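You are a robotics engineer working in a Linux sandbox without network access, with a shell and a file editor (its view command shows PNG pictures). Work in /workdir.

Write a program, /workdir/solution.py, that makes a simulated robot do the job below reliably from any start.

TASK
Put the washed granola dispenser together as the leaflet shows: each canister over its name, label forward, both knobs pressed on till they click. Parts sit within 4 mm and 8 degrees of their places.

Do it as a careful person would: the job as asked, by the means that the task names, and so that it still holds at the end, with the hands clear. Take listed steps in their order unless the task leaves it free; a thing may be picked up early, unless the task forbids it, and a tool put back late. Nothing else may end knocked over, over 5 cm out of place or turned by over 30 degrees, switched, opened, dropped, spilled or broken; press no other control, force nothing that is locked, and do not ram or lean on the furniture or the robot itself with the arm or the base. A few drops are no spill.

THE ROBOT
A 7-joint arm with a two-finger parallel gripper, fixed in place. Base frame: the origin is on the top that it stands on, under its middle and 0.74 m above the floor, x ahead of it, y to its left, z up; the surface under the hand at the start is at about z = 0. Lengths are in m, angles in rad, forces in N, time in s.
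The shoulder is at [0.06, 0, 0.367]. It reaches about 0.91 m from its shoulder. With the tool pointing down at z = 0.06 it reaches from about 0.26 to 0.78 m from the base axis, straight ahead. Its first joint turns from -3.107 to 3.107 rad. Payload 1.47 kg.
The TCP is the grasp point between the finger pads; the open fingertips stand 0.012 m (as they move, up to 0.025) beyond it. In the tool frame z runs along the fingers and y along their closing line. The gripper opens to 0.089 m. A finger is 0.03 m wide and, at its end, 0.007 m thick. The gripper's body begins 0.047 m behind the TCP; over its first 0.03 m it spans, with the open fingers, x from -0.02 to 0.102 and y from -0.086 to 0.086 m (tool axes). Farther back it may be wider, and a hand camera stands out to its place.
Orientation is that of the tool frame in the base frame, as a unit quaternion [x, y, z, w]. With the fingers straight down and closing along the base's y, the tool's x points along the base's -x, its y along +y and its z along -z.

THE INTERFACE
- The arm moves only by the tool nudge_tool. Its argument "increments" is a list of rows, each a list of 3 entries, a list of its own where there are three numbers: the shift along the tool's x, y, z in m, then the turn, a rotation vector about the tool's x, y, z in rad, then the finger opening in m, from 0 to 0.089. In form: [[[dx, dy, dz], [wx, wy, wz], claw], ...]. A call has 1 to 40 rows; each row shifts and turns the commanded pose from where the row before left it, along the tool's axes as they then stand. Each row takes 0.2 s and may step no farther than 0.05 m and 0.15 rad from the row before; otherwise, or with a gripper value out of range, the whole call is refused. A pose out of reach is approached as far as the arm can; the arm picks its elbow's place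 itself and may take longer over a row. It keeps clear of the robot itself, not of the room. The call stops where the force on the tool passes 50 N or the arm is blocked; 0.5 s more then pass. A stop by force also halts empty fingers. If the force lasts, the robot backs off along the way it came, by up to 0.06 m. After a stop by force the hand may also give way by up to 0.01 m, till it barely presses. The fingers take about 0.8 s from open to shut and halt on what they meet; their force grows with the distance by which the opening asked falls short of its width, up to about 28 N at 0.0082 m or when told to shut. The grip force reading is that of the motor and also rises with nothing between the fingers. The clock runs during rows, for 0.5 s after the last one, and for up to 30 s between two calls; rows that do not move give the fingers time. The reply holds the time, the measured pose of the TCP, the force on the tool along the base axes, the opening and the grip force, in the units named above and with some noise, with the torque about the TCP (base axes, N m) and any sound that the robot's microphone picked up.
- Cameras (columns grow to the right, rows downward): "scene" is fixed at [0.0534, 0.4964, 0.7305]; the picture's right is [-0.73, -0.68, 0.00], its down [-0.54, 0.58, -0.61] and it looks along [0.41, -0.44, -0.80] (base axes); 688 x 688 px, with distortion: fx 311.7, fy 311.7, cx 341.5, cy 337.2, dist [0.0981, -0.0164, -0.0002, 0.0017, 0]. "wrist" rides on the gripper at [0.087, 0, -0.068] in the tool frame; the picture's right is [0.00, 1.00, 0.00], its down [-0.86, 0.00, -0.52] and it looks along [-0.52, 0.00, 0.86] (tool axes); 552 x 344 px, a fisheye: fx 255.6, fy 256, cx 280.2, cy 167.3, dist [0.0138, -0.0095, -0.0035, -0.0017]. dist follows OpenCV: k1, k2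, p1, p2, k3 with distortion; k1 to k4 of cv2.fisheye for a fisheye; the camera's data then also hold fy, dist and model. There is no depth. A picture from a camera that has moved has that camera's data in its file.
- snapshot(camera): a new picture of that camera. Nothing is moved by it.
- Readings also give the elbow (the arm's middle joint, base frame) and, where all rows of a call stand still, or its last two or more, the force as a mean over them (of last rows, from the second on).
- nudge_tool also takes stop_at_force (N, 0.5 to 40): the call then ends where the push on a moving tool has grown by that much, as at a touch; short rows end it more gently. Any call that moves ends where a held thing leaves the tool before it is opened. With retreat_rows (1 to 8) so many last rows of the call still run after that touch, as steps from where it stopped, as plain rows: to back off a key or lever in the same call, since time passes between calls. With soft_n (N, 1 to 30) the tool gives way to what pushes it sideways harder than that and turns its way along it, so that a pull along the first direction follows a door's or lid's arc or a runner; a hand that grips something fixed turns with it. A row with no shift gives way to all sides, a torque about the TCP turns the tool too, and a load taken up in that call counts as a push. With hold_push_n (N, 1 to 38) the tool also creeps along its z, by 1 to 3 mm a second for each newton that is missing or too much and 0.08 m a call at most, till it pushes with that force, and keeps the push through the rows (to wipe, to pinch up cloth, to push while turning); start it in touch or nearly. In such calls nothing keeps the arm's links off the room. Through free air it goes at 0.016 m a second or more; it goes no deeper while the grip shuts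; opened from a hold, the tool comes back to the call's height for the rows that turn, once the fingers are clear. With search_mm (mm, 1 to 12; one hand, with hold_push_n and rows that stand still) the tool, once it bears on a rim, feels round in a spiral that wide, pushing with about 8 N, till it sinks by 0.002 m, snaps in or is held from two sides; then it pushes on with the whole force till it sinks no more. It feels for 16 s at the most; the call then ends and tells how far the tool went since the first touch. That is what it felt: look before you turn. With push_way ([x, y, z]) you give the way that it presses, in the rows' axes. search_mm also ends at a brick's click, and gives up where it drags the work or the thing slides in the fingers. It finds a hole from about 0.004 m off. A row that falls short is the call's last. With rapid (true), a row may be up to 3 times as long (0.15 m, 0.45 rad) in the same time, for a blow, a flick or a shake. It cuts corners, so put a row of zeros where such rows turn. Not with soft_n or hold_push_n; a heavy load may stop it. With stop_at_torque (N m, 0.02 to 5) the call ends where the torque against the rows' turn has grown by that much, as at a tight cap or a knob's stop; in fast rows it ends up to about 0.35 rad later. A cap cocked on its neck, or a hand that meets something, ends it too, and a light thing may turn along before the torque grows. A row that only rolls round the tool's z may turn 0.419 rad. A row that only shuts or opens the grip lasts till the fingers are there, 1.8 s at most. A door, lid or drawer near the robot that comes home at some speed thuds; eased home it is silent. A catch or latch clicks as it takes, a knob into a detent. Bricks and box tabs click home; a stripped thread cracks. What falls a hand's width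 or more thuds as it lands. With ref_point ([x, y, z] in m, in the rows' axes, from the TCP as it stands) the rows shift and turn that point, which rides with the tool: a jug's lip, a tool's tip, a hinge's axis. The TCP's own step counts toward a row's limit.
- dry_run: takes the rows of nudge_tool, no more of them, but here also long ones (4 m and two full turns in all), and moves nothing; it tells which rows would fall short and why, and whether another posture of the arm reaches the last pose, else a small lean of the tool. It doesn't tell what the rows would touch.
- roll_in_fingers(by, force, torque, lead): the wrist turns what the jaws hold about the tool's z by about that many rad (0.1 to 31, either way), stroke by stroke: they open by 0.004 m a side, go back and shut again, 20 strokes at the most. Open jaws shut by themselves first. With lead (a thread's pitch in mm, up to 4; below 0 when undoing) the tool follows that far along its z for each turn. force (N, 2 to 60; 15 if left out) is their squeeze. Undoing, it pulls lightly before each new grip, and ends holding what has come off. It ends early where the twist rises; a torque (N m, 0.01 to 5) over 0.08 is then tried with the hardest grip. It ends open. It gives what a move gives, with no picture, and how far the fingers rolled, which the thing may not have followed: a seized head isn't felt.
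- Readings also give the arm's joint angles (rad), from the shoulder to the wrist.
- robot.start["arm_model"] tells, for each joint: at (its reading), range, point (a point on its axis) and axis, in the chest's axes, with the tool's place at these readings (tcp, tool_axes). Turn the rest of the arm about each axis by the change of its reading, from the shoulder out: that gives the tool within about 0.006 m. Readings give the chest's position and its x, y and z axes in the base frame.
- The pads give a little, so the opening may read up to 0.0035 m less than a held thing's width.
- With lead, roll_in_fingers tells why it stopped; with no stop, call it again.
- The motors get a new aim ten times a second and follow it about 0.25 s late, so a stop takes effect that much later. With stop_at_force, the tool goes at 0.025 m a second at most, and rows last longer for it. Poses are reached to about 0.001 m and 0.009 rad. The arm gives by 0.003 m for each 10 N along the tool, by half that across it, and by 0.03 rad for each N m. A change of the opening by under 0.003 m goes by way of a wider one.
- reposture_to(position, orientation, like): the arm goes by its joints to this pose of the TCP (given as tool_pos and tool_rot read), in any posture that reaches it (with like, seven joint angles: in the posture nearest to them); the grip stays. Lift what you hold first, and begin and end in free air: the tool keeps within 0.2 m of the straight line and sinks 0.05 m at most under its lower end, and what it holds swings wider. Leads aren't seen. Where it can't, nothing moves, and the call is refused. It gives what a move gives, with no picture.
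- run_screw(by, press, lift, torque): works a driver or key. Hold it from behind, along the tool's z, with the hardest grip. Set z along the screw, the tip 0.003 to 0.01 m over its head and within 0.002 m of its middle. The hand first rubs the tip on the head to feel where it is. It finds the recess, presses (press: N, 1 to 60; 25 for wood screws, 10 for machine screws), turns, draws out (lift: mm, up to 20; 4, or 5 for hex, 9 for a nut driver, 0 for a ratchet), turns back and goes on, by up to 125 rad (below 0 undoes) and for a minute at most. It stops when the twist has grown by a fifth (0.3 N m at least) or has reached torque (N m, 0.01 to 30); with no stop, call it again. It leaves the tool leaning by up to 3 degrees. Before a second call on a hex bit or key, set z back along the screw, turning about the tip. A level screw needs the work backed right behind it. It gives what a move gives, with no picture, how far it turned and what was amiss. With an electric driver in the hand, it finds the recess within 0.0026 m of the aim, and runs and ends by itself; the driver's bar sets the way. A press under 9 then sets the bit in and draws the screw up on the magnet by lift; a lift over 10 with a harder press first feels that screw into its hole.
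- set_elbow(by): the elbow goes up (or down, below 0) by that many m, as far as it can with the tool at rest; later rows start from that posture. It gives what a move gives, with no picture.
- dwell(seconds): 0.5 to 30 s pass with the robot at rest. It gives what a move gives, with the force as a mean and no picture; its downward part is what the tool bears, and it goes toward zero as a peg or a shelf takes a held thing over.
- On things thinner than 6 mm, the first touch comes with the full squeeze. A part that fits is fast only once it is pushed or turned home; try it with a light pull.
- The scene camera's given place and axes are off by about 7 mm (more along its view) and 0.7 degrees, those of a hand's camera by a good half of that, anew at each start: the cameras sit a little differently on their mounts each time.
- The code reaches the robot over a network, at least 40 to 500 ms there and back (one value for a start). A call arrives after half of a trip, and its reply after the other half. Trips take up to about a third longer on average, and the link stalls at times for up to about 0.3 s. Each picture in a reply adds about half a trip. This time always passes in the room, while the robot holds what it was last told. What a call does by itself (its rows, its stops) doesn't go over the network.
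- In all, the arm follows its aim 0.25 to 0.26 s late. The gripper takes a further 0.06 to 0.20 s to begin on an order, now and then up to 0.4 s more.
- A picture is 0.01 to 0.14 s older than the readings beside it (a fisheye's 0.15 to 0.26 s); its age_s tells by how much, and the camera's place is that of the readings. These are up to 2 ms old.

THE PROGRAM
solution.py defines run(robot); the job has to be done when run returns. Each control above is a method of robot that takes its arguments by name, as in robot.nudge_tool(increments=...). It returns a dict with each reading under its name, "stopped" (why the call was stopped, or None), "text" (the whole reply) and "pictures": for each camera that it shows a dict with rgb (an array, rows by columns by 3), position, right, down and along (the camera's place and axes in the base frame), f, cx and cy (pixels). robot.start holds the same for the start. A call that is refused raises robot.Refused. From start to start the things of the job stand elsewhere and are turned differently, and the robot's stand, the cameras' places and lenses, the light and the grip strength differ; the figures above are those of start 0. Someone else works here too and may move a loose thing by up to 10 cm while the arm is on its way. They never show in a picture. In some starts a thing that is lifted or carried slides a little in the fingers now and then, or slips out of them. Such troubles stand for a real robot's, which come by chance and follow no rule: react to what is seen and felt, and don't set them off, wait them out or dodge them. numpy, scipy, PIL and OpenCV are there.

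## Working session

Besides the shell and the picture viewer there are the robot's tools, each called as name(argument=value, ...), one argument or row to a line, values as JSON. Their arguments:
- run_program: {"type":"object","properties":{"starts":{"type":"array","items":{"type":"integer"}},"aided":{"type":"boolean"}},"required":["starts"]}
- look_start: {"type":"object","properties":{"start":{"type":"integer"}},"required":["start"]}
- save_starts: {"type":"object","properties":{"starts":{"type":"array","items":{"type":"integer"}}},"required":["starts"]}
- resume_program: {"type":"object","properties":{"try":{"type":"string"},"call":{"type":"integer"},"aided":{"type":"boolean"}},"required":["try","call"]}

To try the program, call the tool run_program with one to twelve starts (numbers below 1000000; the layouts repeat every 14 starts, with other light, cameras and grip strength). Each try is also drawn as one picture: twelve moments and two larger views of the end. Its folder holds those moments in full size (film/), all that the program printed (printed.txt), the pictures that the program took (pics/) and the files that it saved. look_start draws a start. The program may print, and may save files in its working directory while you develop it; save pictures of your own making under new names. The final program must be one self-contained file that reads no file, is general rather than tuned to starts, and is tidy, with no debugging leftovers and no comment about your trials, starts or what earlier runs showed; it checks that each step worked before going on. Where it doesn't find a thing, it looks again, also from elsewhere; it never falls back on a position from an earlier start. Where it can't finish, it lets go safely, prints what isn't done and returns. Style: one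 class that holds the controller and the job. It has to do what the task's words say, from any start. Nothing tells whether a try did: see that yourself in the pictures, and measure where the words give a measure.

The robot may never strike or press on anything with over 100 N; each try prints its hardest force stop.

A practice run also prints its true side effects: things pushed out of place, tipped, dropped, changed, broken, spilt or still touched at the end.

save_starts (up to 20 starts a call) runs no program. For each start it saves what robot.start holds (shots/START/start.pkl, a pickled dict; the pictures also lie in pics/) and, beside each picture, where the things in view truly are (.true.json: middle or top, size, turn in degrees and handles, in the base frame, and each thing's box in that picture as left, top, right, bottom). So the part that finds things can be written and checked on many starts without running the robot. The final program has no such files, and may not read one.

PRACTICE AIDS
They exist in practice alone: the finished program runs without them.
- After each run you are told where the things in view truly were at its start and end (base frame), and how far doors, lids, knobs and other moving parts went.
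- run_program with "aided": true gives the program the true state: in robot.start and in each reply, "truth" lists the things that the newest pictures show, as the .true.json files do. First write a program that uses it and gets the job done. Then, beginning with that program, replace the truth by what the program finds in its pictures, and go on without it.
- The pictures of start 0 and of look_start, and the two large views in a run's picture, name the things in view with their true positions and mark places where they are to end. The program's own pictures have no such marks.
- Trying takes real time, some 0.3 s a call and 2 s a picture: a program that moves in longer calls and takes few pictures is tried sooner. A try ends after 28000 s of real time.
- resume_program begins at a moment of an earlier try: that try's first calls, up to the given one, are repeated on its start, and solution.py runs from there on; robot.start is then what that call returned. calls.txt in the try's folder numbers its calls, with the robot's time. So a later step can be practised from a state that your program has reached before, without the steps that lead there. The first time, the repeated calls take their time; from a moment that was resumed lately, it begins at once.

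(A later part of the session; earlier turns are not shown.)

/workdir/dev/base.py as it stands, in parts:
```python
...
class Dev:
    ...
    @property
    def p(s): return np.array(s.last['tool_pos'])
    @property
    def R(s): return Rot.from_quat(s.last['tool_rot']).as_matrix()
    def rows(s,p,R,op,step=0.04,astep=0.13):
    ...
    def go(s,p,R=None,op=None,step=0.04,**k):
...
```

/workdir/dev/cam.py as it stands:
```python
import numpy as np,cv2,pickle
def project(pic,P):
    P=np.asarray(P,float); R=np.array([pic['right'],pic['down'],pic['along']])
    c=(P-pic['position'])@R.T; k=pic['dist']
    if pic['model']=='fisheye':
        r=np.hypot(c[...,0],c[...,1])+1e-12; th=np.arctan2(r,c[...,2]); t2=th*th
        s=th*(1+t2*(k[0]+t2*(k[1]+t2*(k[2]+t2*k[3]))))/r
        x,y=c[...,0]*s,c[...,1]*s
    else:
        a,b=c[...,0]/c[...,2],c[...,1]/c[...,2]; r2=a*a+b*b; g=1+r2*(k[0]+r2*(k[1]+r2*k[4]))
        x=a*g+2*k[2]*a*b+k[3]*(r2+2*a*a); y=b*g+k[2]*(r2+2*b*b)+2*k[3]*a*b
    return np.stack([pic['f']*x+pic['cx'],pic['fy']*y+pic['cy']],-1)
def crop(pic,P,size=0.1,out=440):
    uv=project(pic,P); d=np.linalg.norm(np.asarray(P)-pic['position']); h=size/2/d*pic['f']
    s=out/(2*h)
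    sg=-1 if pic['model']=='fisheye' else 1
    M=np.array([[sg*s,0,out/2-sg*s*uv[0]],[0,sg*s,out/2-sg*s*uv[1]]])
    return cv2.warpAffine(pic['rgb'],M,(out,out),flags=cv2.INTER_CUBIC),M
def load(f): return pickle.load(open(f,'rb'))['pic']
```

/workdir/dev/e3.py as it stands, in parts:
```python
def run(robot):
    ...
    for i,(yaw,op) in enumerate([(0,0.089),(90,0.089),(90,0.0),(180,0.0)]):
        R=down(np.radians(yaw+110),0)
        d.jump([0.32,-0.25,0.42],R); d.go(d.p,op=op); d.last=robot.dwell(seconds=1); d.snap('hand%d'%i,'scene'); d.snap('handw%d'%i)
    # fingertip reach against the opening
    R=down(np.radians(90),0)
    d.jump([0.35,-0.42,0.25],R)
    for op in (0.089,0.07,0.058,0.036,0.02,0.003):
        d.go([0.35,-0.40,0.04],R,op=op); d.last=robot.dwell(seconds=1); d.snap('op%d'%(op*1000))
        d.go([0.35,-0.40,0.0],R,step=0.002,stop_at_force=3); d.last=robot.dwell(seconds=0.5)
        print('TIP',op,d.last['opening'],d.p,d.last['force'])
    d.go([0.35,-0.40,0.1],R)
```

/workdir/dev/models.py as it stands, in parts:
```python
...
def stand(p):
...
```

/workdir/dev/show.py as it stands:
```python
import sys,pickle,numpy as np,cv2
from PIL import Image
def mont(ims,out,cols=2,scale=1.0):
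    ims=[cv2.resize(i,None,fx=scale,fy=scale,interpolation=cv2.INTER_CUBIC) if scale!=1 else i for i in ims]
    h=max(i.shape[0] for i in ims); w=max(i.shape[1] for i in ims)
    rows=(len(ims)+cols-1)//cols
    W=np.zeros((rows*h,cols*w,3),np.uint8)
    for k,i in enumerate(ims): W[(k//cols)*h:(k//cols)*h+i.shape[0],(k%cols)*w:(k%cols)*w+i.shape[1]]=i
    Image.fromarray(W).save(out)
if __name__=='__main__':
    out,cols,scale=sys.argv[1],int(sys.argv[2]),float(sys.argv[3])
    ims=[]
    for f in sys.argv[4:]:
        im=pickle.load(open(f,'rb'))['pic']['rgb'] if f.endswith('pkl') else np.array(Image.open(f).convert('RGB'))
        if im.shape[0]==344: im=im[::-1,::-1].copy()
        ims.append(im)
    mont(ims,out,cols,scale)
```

View /workdir/v/b.png

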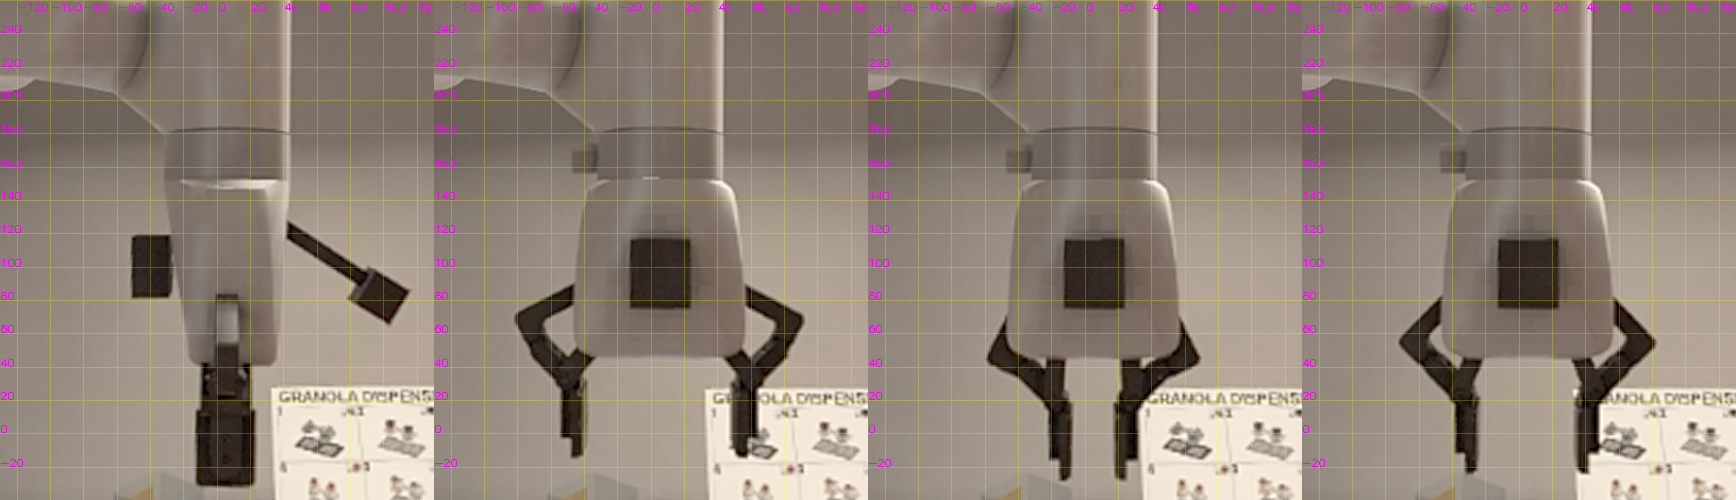

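```bash
mkdir -p /workdir/src; cd /workdir
cat > src/a_geometry.py <<'EOF'
"""Assembles the granola dispenser: spouts, housings, wheels, knobs, canisters, lids."""
from itertools import product
from types import SimpleNamespace

import cv2
import numpy as np
from scipy.ndimage import gaussian_filter1d
from scipy.spatial.transform import Rotation

MM = 0.001
X, Y, Z = np.eye(3)


# ---------------------------------------------------------------- poses (4 x 4 matrices)

def pose(position=(0, 0, 0), turn=(0, 0, 0)):
    """A pose from a position and a rotation vector."""
    matrix = np.eye(4)
    matrix[:3, :3] = Rotation.from_rotvec(np.array(turn, float)).as_matrix()
    matrix[:3, 3] = position
    return matrix


def pose_from_axes(position, x, y, z):
    matrix = np.eye(4)
    matrix[:3] = np.column_stack([x, y, z, position])
    return matrix


def shifted(matrix, shift):
    """The pose (or poses) moved along the base axes."""
    moved = np.array(matrix)
    moved[..., :3, 3] += shift
    return moved


def inverse(matrix):
    return np.linalg.inv(matrix)


def transform(matrix, points):
    return np.asarray(points) @ matrix[:3, :3].T + matrix[:3, 3]


def turn_of(matrix):
    return Rotation.from_matrix(matrix[..., :3, :3]).as_rotvec()


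def yaw_of(matrix):
    return np.arctan2(matrix[1, 0], matrix[0, 0])


def gap_between(first, second):
    """Distance and angle between two poses."""
    change = inverse(first) @ second
    return np.linalg.norm(change[:3, 3]), np.linalg.norm(turn_of(change))


def unit(vectors):
    vectors = np.asarray(vectors, float)
    return vectors / (np.linalg.norm(vectors, axis=-1, keepdims=True) + 1e-12)


def wrapped(angles):
    return (angles + np.pi) % (2 * np.pi) - np.pi


def spins(count):
    return [pose(turn=Z * 2 * np.pi * k / count) for k in range(count)]


def boxes(*limits):
    """Boxes given as (x0, x1, y0, y1, z0, z1) in mm, as low and high corners in m."""
    spans = np.sort(np.array(limits, float).reshape(-1, 3, 2), axis=2)
    return spans.transpose(0, 2, 1) * MM


def box_points(solids, spacing):
    """Points on the faces of boxes."""
    points = []
    for low, high in solids:
        ticks = [np.linspace(a, b, int(np.ceil((b - a) / spacing)) + 1) for a, b in zip(low, high)]
        grid = np.array(list(product(*ticks)))
        points.append(grid[(np.isclose(grid, low) | np.isclose(grid, high)).any(axis=1)])
    return np.concatenate(points)


def distance_to_boxes(points, place, solids):
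    """Signed distance from points to the nearest of some boxes that stand at a pose."""
    local = (points - place[:3, 3]) @ place[:3, :3]
    nearest = np.full(points.shape[:-1], np.inf)
    for low, high in solids:
        out = np.maximum(low - local, local - high)
        distance = np.linalg.norm(np.maximum(out, 0), axis=-1) + np.minimum(out.max(axis=-1), 0)
        nearest = np.minimum(nearest, distance)
    return nearest


# ---------------------------------------------------------------- the robot's shape

FULL_OPENING = 0.089
CAMERA_MOUNT = pose_from_axes((0.087, 0, -0.068), Y, (-0.8556, 0, -0.5176), (-0.5176, 0, 0.8556))
PEDESTAL = boxes((-141, 141, -132, 216, 62, 101), (-115, 115, -75, 155, 0, 62), (-160, -60, 120, 220, 0, 1200))
BASE_COLUMN_RADIUS = 0.07


def fingertip_reach(opening):
    """How far the fingertips stand beyond the TCP."""
    return np.interp(opening, [0.02, 0.036, 0.058, 0.07, 0.089], [0.025, 0.0245, 0.0216, 0.0188, 0.0123])


def finger_boxes(opening):
    half, tip = opening / 2 / MM, fingertip_reach(opening) / MM
    return boxes(*[limits for s in (-1, 1) for limits in (
        (-15, 15, s * half, s * (half + 7), tip - 10, tip),
        (-15, 15, s * half, s * (half + 11.5), tip - 45, tip - 10))])


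def palm_boxes(opening):
    """The gripper behind its fingers: linkages, body, the box on its back and the camera."""
    half, tip = opening / 2 / MM, fingertip_reach(opening) / MM
    knuckle = np.interp(half, [0, 12, 29, 45], [52, 63, 75, 86])
    return boxes(*[limits for s in (-1, 1) for limits in (
        (-14, 14, s * max(half - 8, 0), s * (half + 24), tip - 62, tip - 45),
        (-9, 9, s * 20, s * knuckle, -85, tip - 60))],
        (-25, 25, -51, 51, -90, -46), (-35, 35, -48, 48, -150, -90), (-58, -30, -18, 18, -120, -78),
        (72, 106, -15, 15, -100, -62), (35, 75, -8, 8, -128, -90))


# ---------------------------------------------------------------- the parts
# A part's origin is the middle of its foot as it lies on the table, its front is -y.
# A wheel's origin is the middle of its vanes, and its long shaft end points to the front.

CUP_X, CUP_Y = 0.072, -0.0018
SHAFT_TIP = -0.0493
WHEEL_AXIS_HEIGHT = 0.0197
STEPS = ("spout", "housing", "wheel", "knob", "canister", "lid")

HULLS = {
    "stand": boxes((-145, 145, -74, 74, 0, 14), (-106, -38, -36, 32, 86, 135), (38, 106, -36, 32, 86, 135),
                   (-88, -56, 29, 45, 120, 160), (56, 88, 29, 45, 120, 160),
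                   (-100, 100, 32, 53, 104, 123), (-18, 18, 35, 67, 0, 123)),
    "leaflet": boxes((-210, 210, 0, 190, 0, 70), (-210, 210, 18, 150, 70, 140),
                     (-210, 210, 36, 120, 140, 205), (-210, 210, 54, 100, 205, 268)),
    "spout": boxes((-29, 29, -29, 29, 20, 38), (-21, 21, -21, 21, 0, 20)),
    "housing": boxes((-29, 29, -29, 29, 0, 50)),
    "wheel": boxes((-22, 22, -24, 24, -19.5, 19.5), (-4, 4, -50, 30, -4, 4)),
    "knob": boxes((-17, 17, -17, 17, 0, 21)),
    "canister": boxes((-52, 52, -52, 52, 30, 135), (-36, 36, -36, 36, 0, 30)),
    "lid": boxes((-52, 52, -52, 52, 0, 12), (-11, 11, -11, 11, 12, 31)),
}
SYMMETRY = {"stand": 1, "leaflet": 1, "spout": 4, "housing": 2, "wheel": 1, "knob": 24, "canister": 1, "lid": 4}

# Where each part ends, from the middle of its cup.
SEATS = {
    "spout": pose((0, 0, 0.0857)),
    "housing": pose((0, 0, 0.124)),
    "wheel": pose((0, 0, 0.149)),
    "knob": pose((0, -0.035, 0.149), X * np.pi / 2),
    "canister": pose((0, 0, 0.163)),
    "lid": pose((0, 0, 0.291)),
}


def pinch(heading, lean, flipped, lowest, top, width, slack, centre=(0, 0), cost=0.0):
    """A grasp, in the part's frame, whose pads reach from the height `top` down to `lowest`.

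    The fingers close level, square to `heading`, and lean toward it. The middle of the
    patch that the pads cover lies over `centre`. `slack` is how much wider they open."""
    ahead = np.array([np.cos(heading), np.sin(heading), 0])
    z = ahead * np.sin(lean) - Z * np.cos(lean)
    y = np.cross(Z, ahead) * (-1 if flipped else 1)
    x = np.cross(y, z)
    pad = np.array([a * x - b * z for a in np.linspace(-0.015, 0.015, 31) for b in np.linspace(0, 0.04, 41)])
    lift = lowest - pad[:, 2].min()
    patch = pad[pad[:, 2] + lift <= top].mean(axis=0)
    tip = np.array([centre[0], centre[1], lift]) - ahead * (patch @ ahead)
    return SimpleNamespace(tool=pose_from_axes(tip - z * fingertip_reach(width), x, y, z), width=width,
                           slack=slack, lean=abs(lean), cost=cost)


def grasps_of(kind):
    """The ways to hold a part, up to its symmetry."""
    quarter = np.pi / 2
    leans = np.radians([0, 8, 16, 24, 32, 40, 48, 55])
    found = []
    for lean, flipped in product(leans, (False, True)):
        if kind == "spout":
            found.append(pinch(0, lean, flipped, 0.031, 0.038, 0.058, 0.022, cost=2 * lean ** 2))
        elif kind == "housing":
            found.append(pinch(quarter, lean, flipped, 0.029, 0.05, 0.058, 0.022, cost=lean ** 2))
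            for along in (0,) if lean == 0 else (-0.016, 0.016):
                found.append(pinch(0, lean, flipped, 0.0385, 0.05, 0.058, 0.022, (along, 0), 1 + lean ** 2))
        elif kind == "wheel":
            for heading in (quarter, -quarter):
                found.append(pinch(heading, lean, flipped, 0.009, 0.019, 0.0235, 0.018, cost=2 * lean ** 2))
        elif kind == "knob":
            found.append(pinch(0, lean, flipped, 0.004, 0.019, 0.035, 0.022, cost=(lean - 0.5) ** 2))
        elif kind == "canister":
            for k, sign in product(range(4), (-1, 1)):
                wall = 0.051 * np.array([np.cos(k * quarter), np.sin(k * quarter)])
                found.append(pinch((k + sign) * quarter, lean, flipped, 0.105, 0.135, 0.003, 0.03, wall,
                                   2 * lean ** 2))
        else:
            for heading in np.radians([0, 15, 30, 45, 60, 75]):
                found.append(pinch(heading, lean, flipped, 0.0145, 0.029, 0.022, 0.024, cost=2 * lean ** 2))
    return found


# ---------------------------------------------------------------- the arm's kinematics

def arm_from(start):
    model = start["arm_model"]
    chest = pose_from_axes(start["chest position"], *start["chest axes"])
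    return SimpleNamespace(
        at=np.array(model["at"]), limits=np.array(model["range"]), points=transform(chest, model["point"]),
        axes=unit(np.array(model["axis"]) @ chest[:3, :3].T),
        tool=chest @ pose_from_axes(model["tcp"], *model["tool_axes"]))


def forward(arm, joints):
    """Tool poses, joint points and joint axes for rows of joint angles."""
    joints = np.atleast_2d(joints)
    chain = np.tile(np.eye(4), (len(joints), 1, 1))
    points, axes = [], []
    for k, (point, axis) in enumerate(zip(arm.points, arm.axes)):
        points.append(chain[:, :3, :3] @ point + chain[:, :3, 3])
        axes.append(chain[:, :3, :3] @ axis)
        cross = np.cross(np.eye(3), axis)
        angle = (joints[:, k] - arm.at[k])[:, None, None]
        link = np.tile(np.eye(4), (len(joints), 1, 1))
        link[:, :3, :3] += np.sin(angle) * cross + (1 - np.cos(angle)) * (cross @ cross)
        link[:, :3, 3] = point - link[:, :3, :3] @ point
        chain = chain @ link
    return chain @ arm.tool, np.stack(points, 1), np.stack(axes, 1)


def solve_joints(arm, targets, seeds=None, rounds=30):
    """Joint angles for tool poses, with the elbow on top, and whether each pose is reached."""
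    if seeds is None:
        wrist = targets[:, :3, 3] - 0.25 * targets[:, :3, 2] - arm.points[0]
        seeds = np.tile([0, 0.2, 0, 1.7, 0, 1.2, 0], (len(targets), 1))
        seeds[:, 0] = np.arctan2(wrist[:, 1], wrist[:, 0])
        rest = inverse(forward(arm, seeds)[0]) @ targets
        seeds[:, 6] = np.arctan2(rest[:, 1, 0] - rest[:, 0, 1], rest[:, 0, 0] + rest[:, 1, 1])
    joints = np.array(seeds, float)
    for _ in range(rounds):
        tools, points, axes = forward(arm, joints)
        error = np.hstack([targets[:, :3, 3] - tools[:, :3, 3], 0.3 * turn_of(targets @ inverse(tools))])
        jacobian = np.concatenate([np.cross(axes, tools[:, None, :3, 3] - points), 0.3 * axes], axis=2)
        jacobian[:, 2] = 0
        normal = jacobian.transpose(0, 2, 1) @ jacobian + 1e-4 * np.eye(6)
        step = (jacobian @ np.linalg.solve(normal, error[..., None]))[..., 0]
        joints += step * np.minimum(1, 0.3 / (np.abs(step).max(axis=1, keepdims=True) + 1e-9))
        joints[:, 3] = np.maximum(joints[:, 3], 0.45)
    joints[:, 6] = wrapped(joints[:, 6])
    room = np.minimum(joints - arm.limits[:, 0], arm.limits[:, 1] - joints).min(axis=1)
    return joints, (np.linalg.norm(error, axis=1) < 0.001) & (room > 0.12)


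def posture_cost(arm, joints):
    """High near joint limits, with the arm stretched or with the wrist straight."""
    room = np.minimum(joints - arm.limits[:, 0], arm.limits[:, 1] - joints)
    return (4 * (np.maximum(0.5 - room, 0) ** 2).sum(axis=1) + 4 * np.maximum(0.9 - joints[:, 3], 0) ** 2
            + 3 * np.maximum(0.5 - np.abs(joints[:, 5]), 0) ** 2 + 0.1 * joints[:, 4] ** 2)


def arm_spheres(arm, joints):
    """Centres and radii of spheres that cover the arm from the elbow to the flange."""
    tools, points, axes = forward(arm, joints)
    elbow, wrist = points[:, 3], points[:, 5]
    forearm_start = wrist - 0.27 * axes[:, 4]
    centres = [elbow, (elbow + forearm_start) / 2] + [wrist - d * axes[:, 4] for d in (0.27, 0.2, 0.13, 0.06, 0)]
    centres += [wrist + s * 0.05 * axes[:, 5] for s in (-1, 1)]
    centres += [tools[:, :3, 3] - d * tools[:, :3, 2] for d in (0.26, 0.215, 0.17)]
    radii = [0.1, 0.085, 0.07, 0.065, 0.07, 0.07, 0.055, 0.05, 0.05, 0.05, 0.048, 0.05]
    return np.stack(centres, 1), np.array(radii)
EOF
cat > dev/t.py <<'EOF'
exec(open('src/a_geometry.py').read())
import pickle,time
st=pickle.load(open('shots/0/start.pkl','rb')); arm=arm_from(st)
T,P,A=forward(arm,[[0,0,0,1.57,0,1.57,0]]); print(T[0].round(3)); print(P[0].round(3)); print(A[0].round(2))
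T=np.array([pose((r,0,0.06),(0,np.pi,0))@pose(turn=Z*1.0) for r in np.arange(0.15,0.85,0.05)])
t=time.time(); q,ok=solve_joints(arm,T); print(time.time()-t); print(np.c_[T[:,0,3],q,ok].round(2))
for k in STEPS: print(k,len(grasps_of(k)))
for s in (1,4,9):
    a=arm_from(pickle.load(open(f'shots/{s}/start.pkl','rb'))); print(forward(a,[[0.5,0.5,0,1.57,0.4,1.57,0]])[0][0,:3,3].round(4))
EOF
python3 dev/t.py
```

```text
[[ 1.     0.001  0.002  0.531]
 [ 0.001 -1.    -0.     0.   ]
 [ 0.002  0.    -1.     0.491]
 [ 0.     0.     0.     1.   ]]
[[0.06  0.    0.367]
 [0.06  0.    0.367]
 [0.06  0.    0.66 ]
 [0.113 0.    0.66 ]
 [0.455 0.    0.738]
 [0.455 0.    0.738]
 [0.531 0.    0.641]]
[[ 0.  0.  1.]
 [-0.  1.  0.]
 [ 0.  0.  1.]
 [-0.  1. -0.]
 [ 1.  0.  0.]
 [-0.  1.  0.]
 [ 0. -0. -1.]]
0.028146743774414062
[[ 0.15 -0.   -0.98  0.    3.64  0.    0.48 -2.14  0.  ]
 [ 0.2  -0.    0.03  0.    3.33 -0.   -0.22 -2.14  0.  ]
 [ 0.25 -0.    0.07  0.    3.18 -0.   -0.11 -2.14  0.  ]
 [ 0.3  -0.    0.13  0.    3.02 -0.01 -0.01 -2.14  1.  ]
 [ 0.35 -0.    0.21  0.    2.86  0.    0.07 -2.14  1.  ]
 [ 0.4  -0.    0.29  0.    2.7   0.    0.16 -2.14  1.  ]
 [ 0.45 -0.    0.37  0.    2.52  0.    0.24 -2.14  1.  ]
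 [ 0.5  -0.    0.47  0.    2.34  0.    0.33 -2.14  1.  ]
 [ 0.55 -0.    0.57  0.    2.15  0.    0.43 -2.14  1.  ]
 [ 0.6  -0.    0.67  0.    1.94  0.    0.53 -2.14  1.  ]
 [ 0.65 -0.    0.8   0.    1.7   0.    0.64 -2.14  1.  ]
 [ 0.7  -0.    0.94  0.    1.42 -0.    0.78 -2.14  1.  ]
 [ 0.75 -0.    1.15  0.    1.03 -0.    0.96 -2.14  1.  ]
 [ 0.8  -0.    1.64  0.    0.45 -0.    1.39 -2.14  0.  ]]
spout 16
housing 46
wheel 32
knob 16
canister 128
lid 96
[0.4376 0.3156 0.2671]
[0.4374 0.3154 0.267 ]
[0.4374 0.3157 0.267 ]
```

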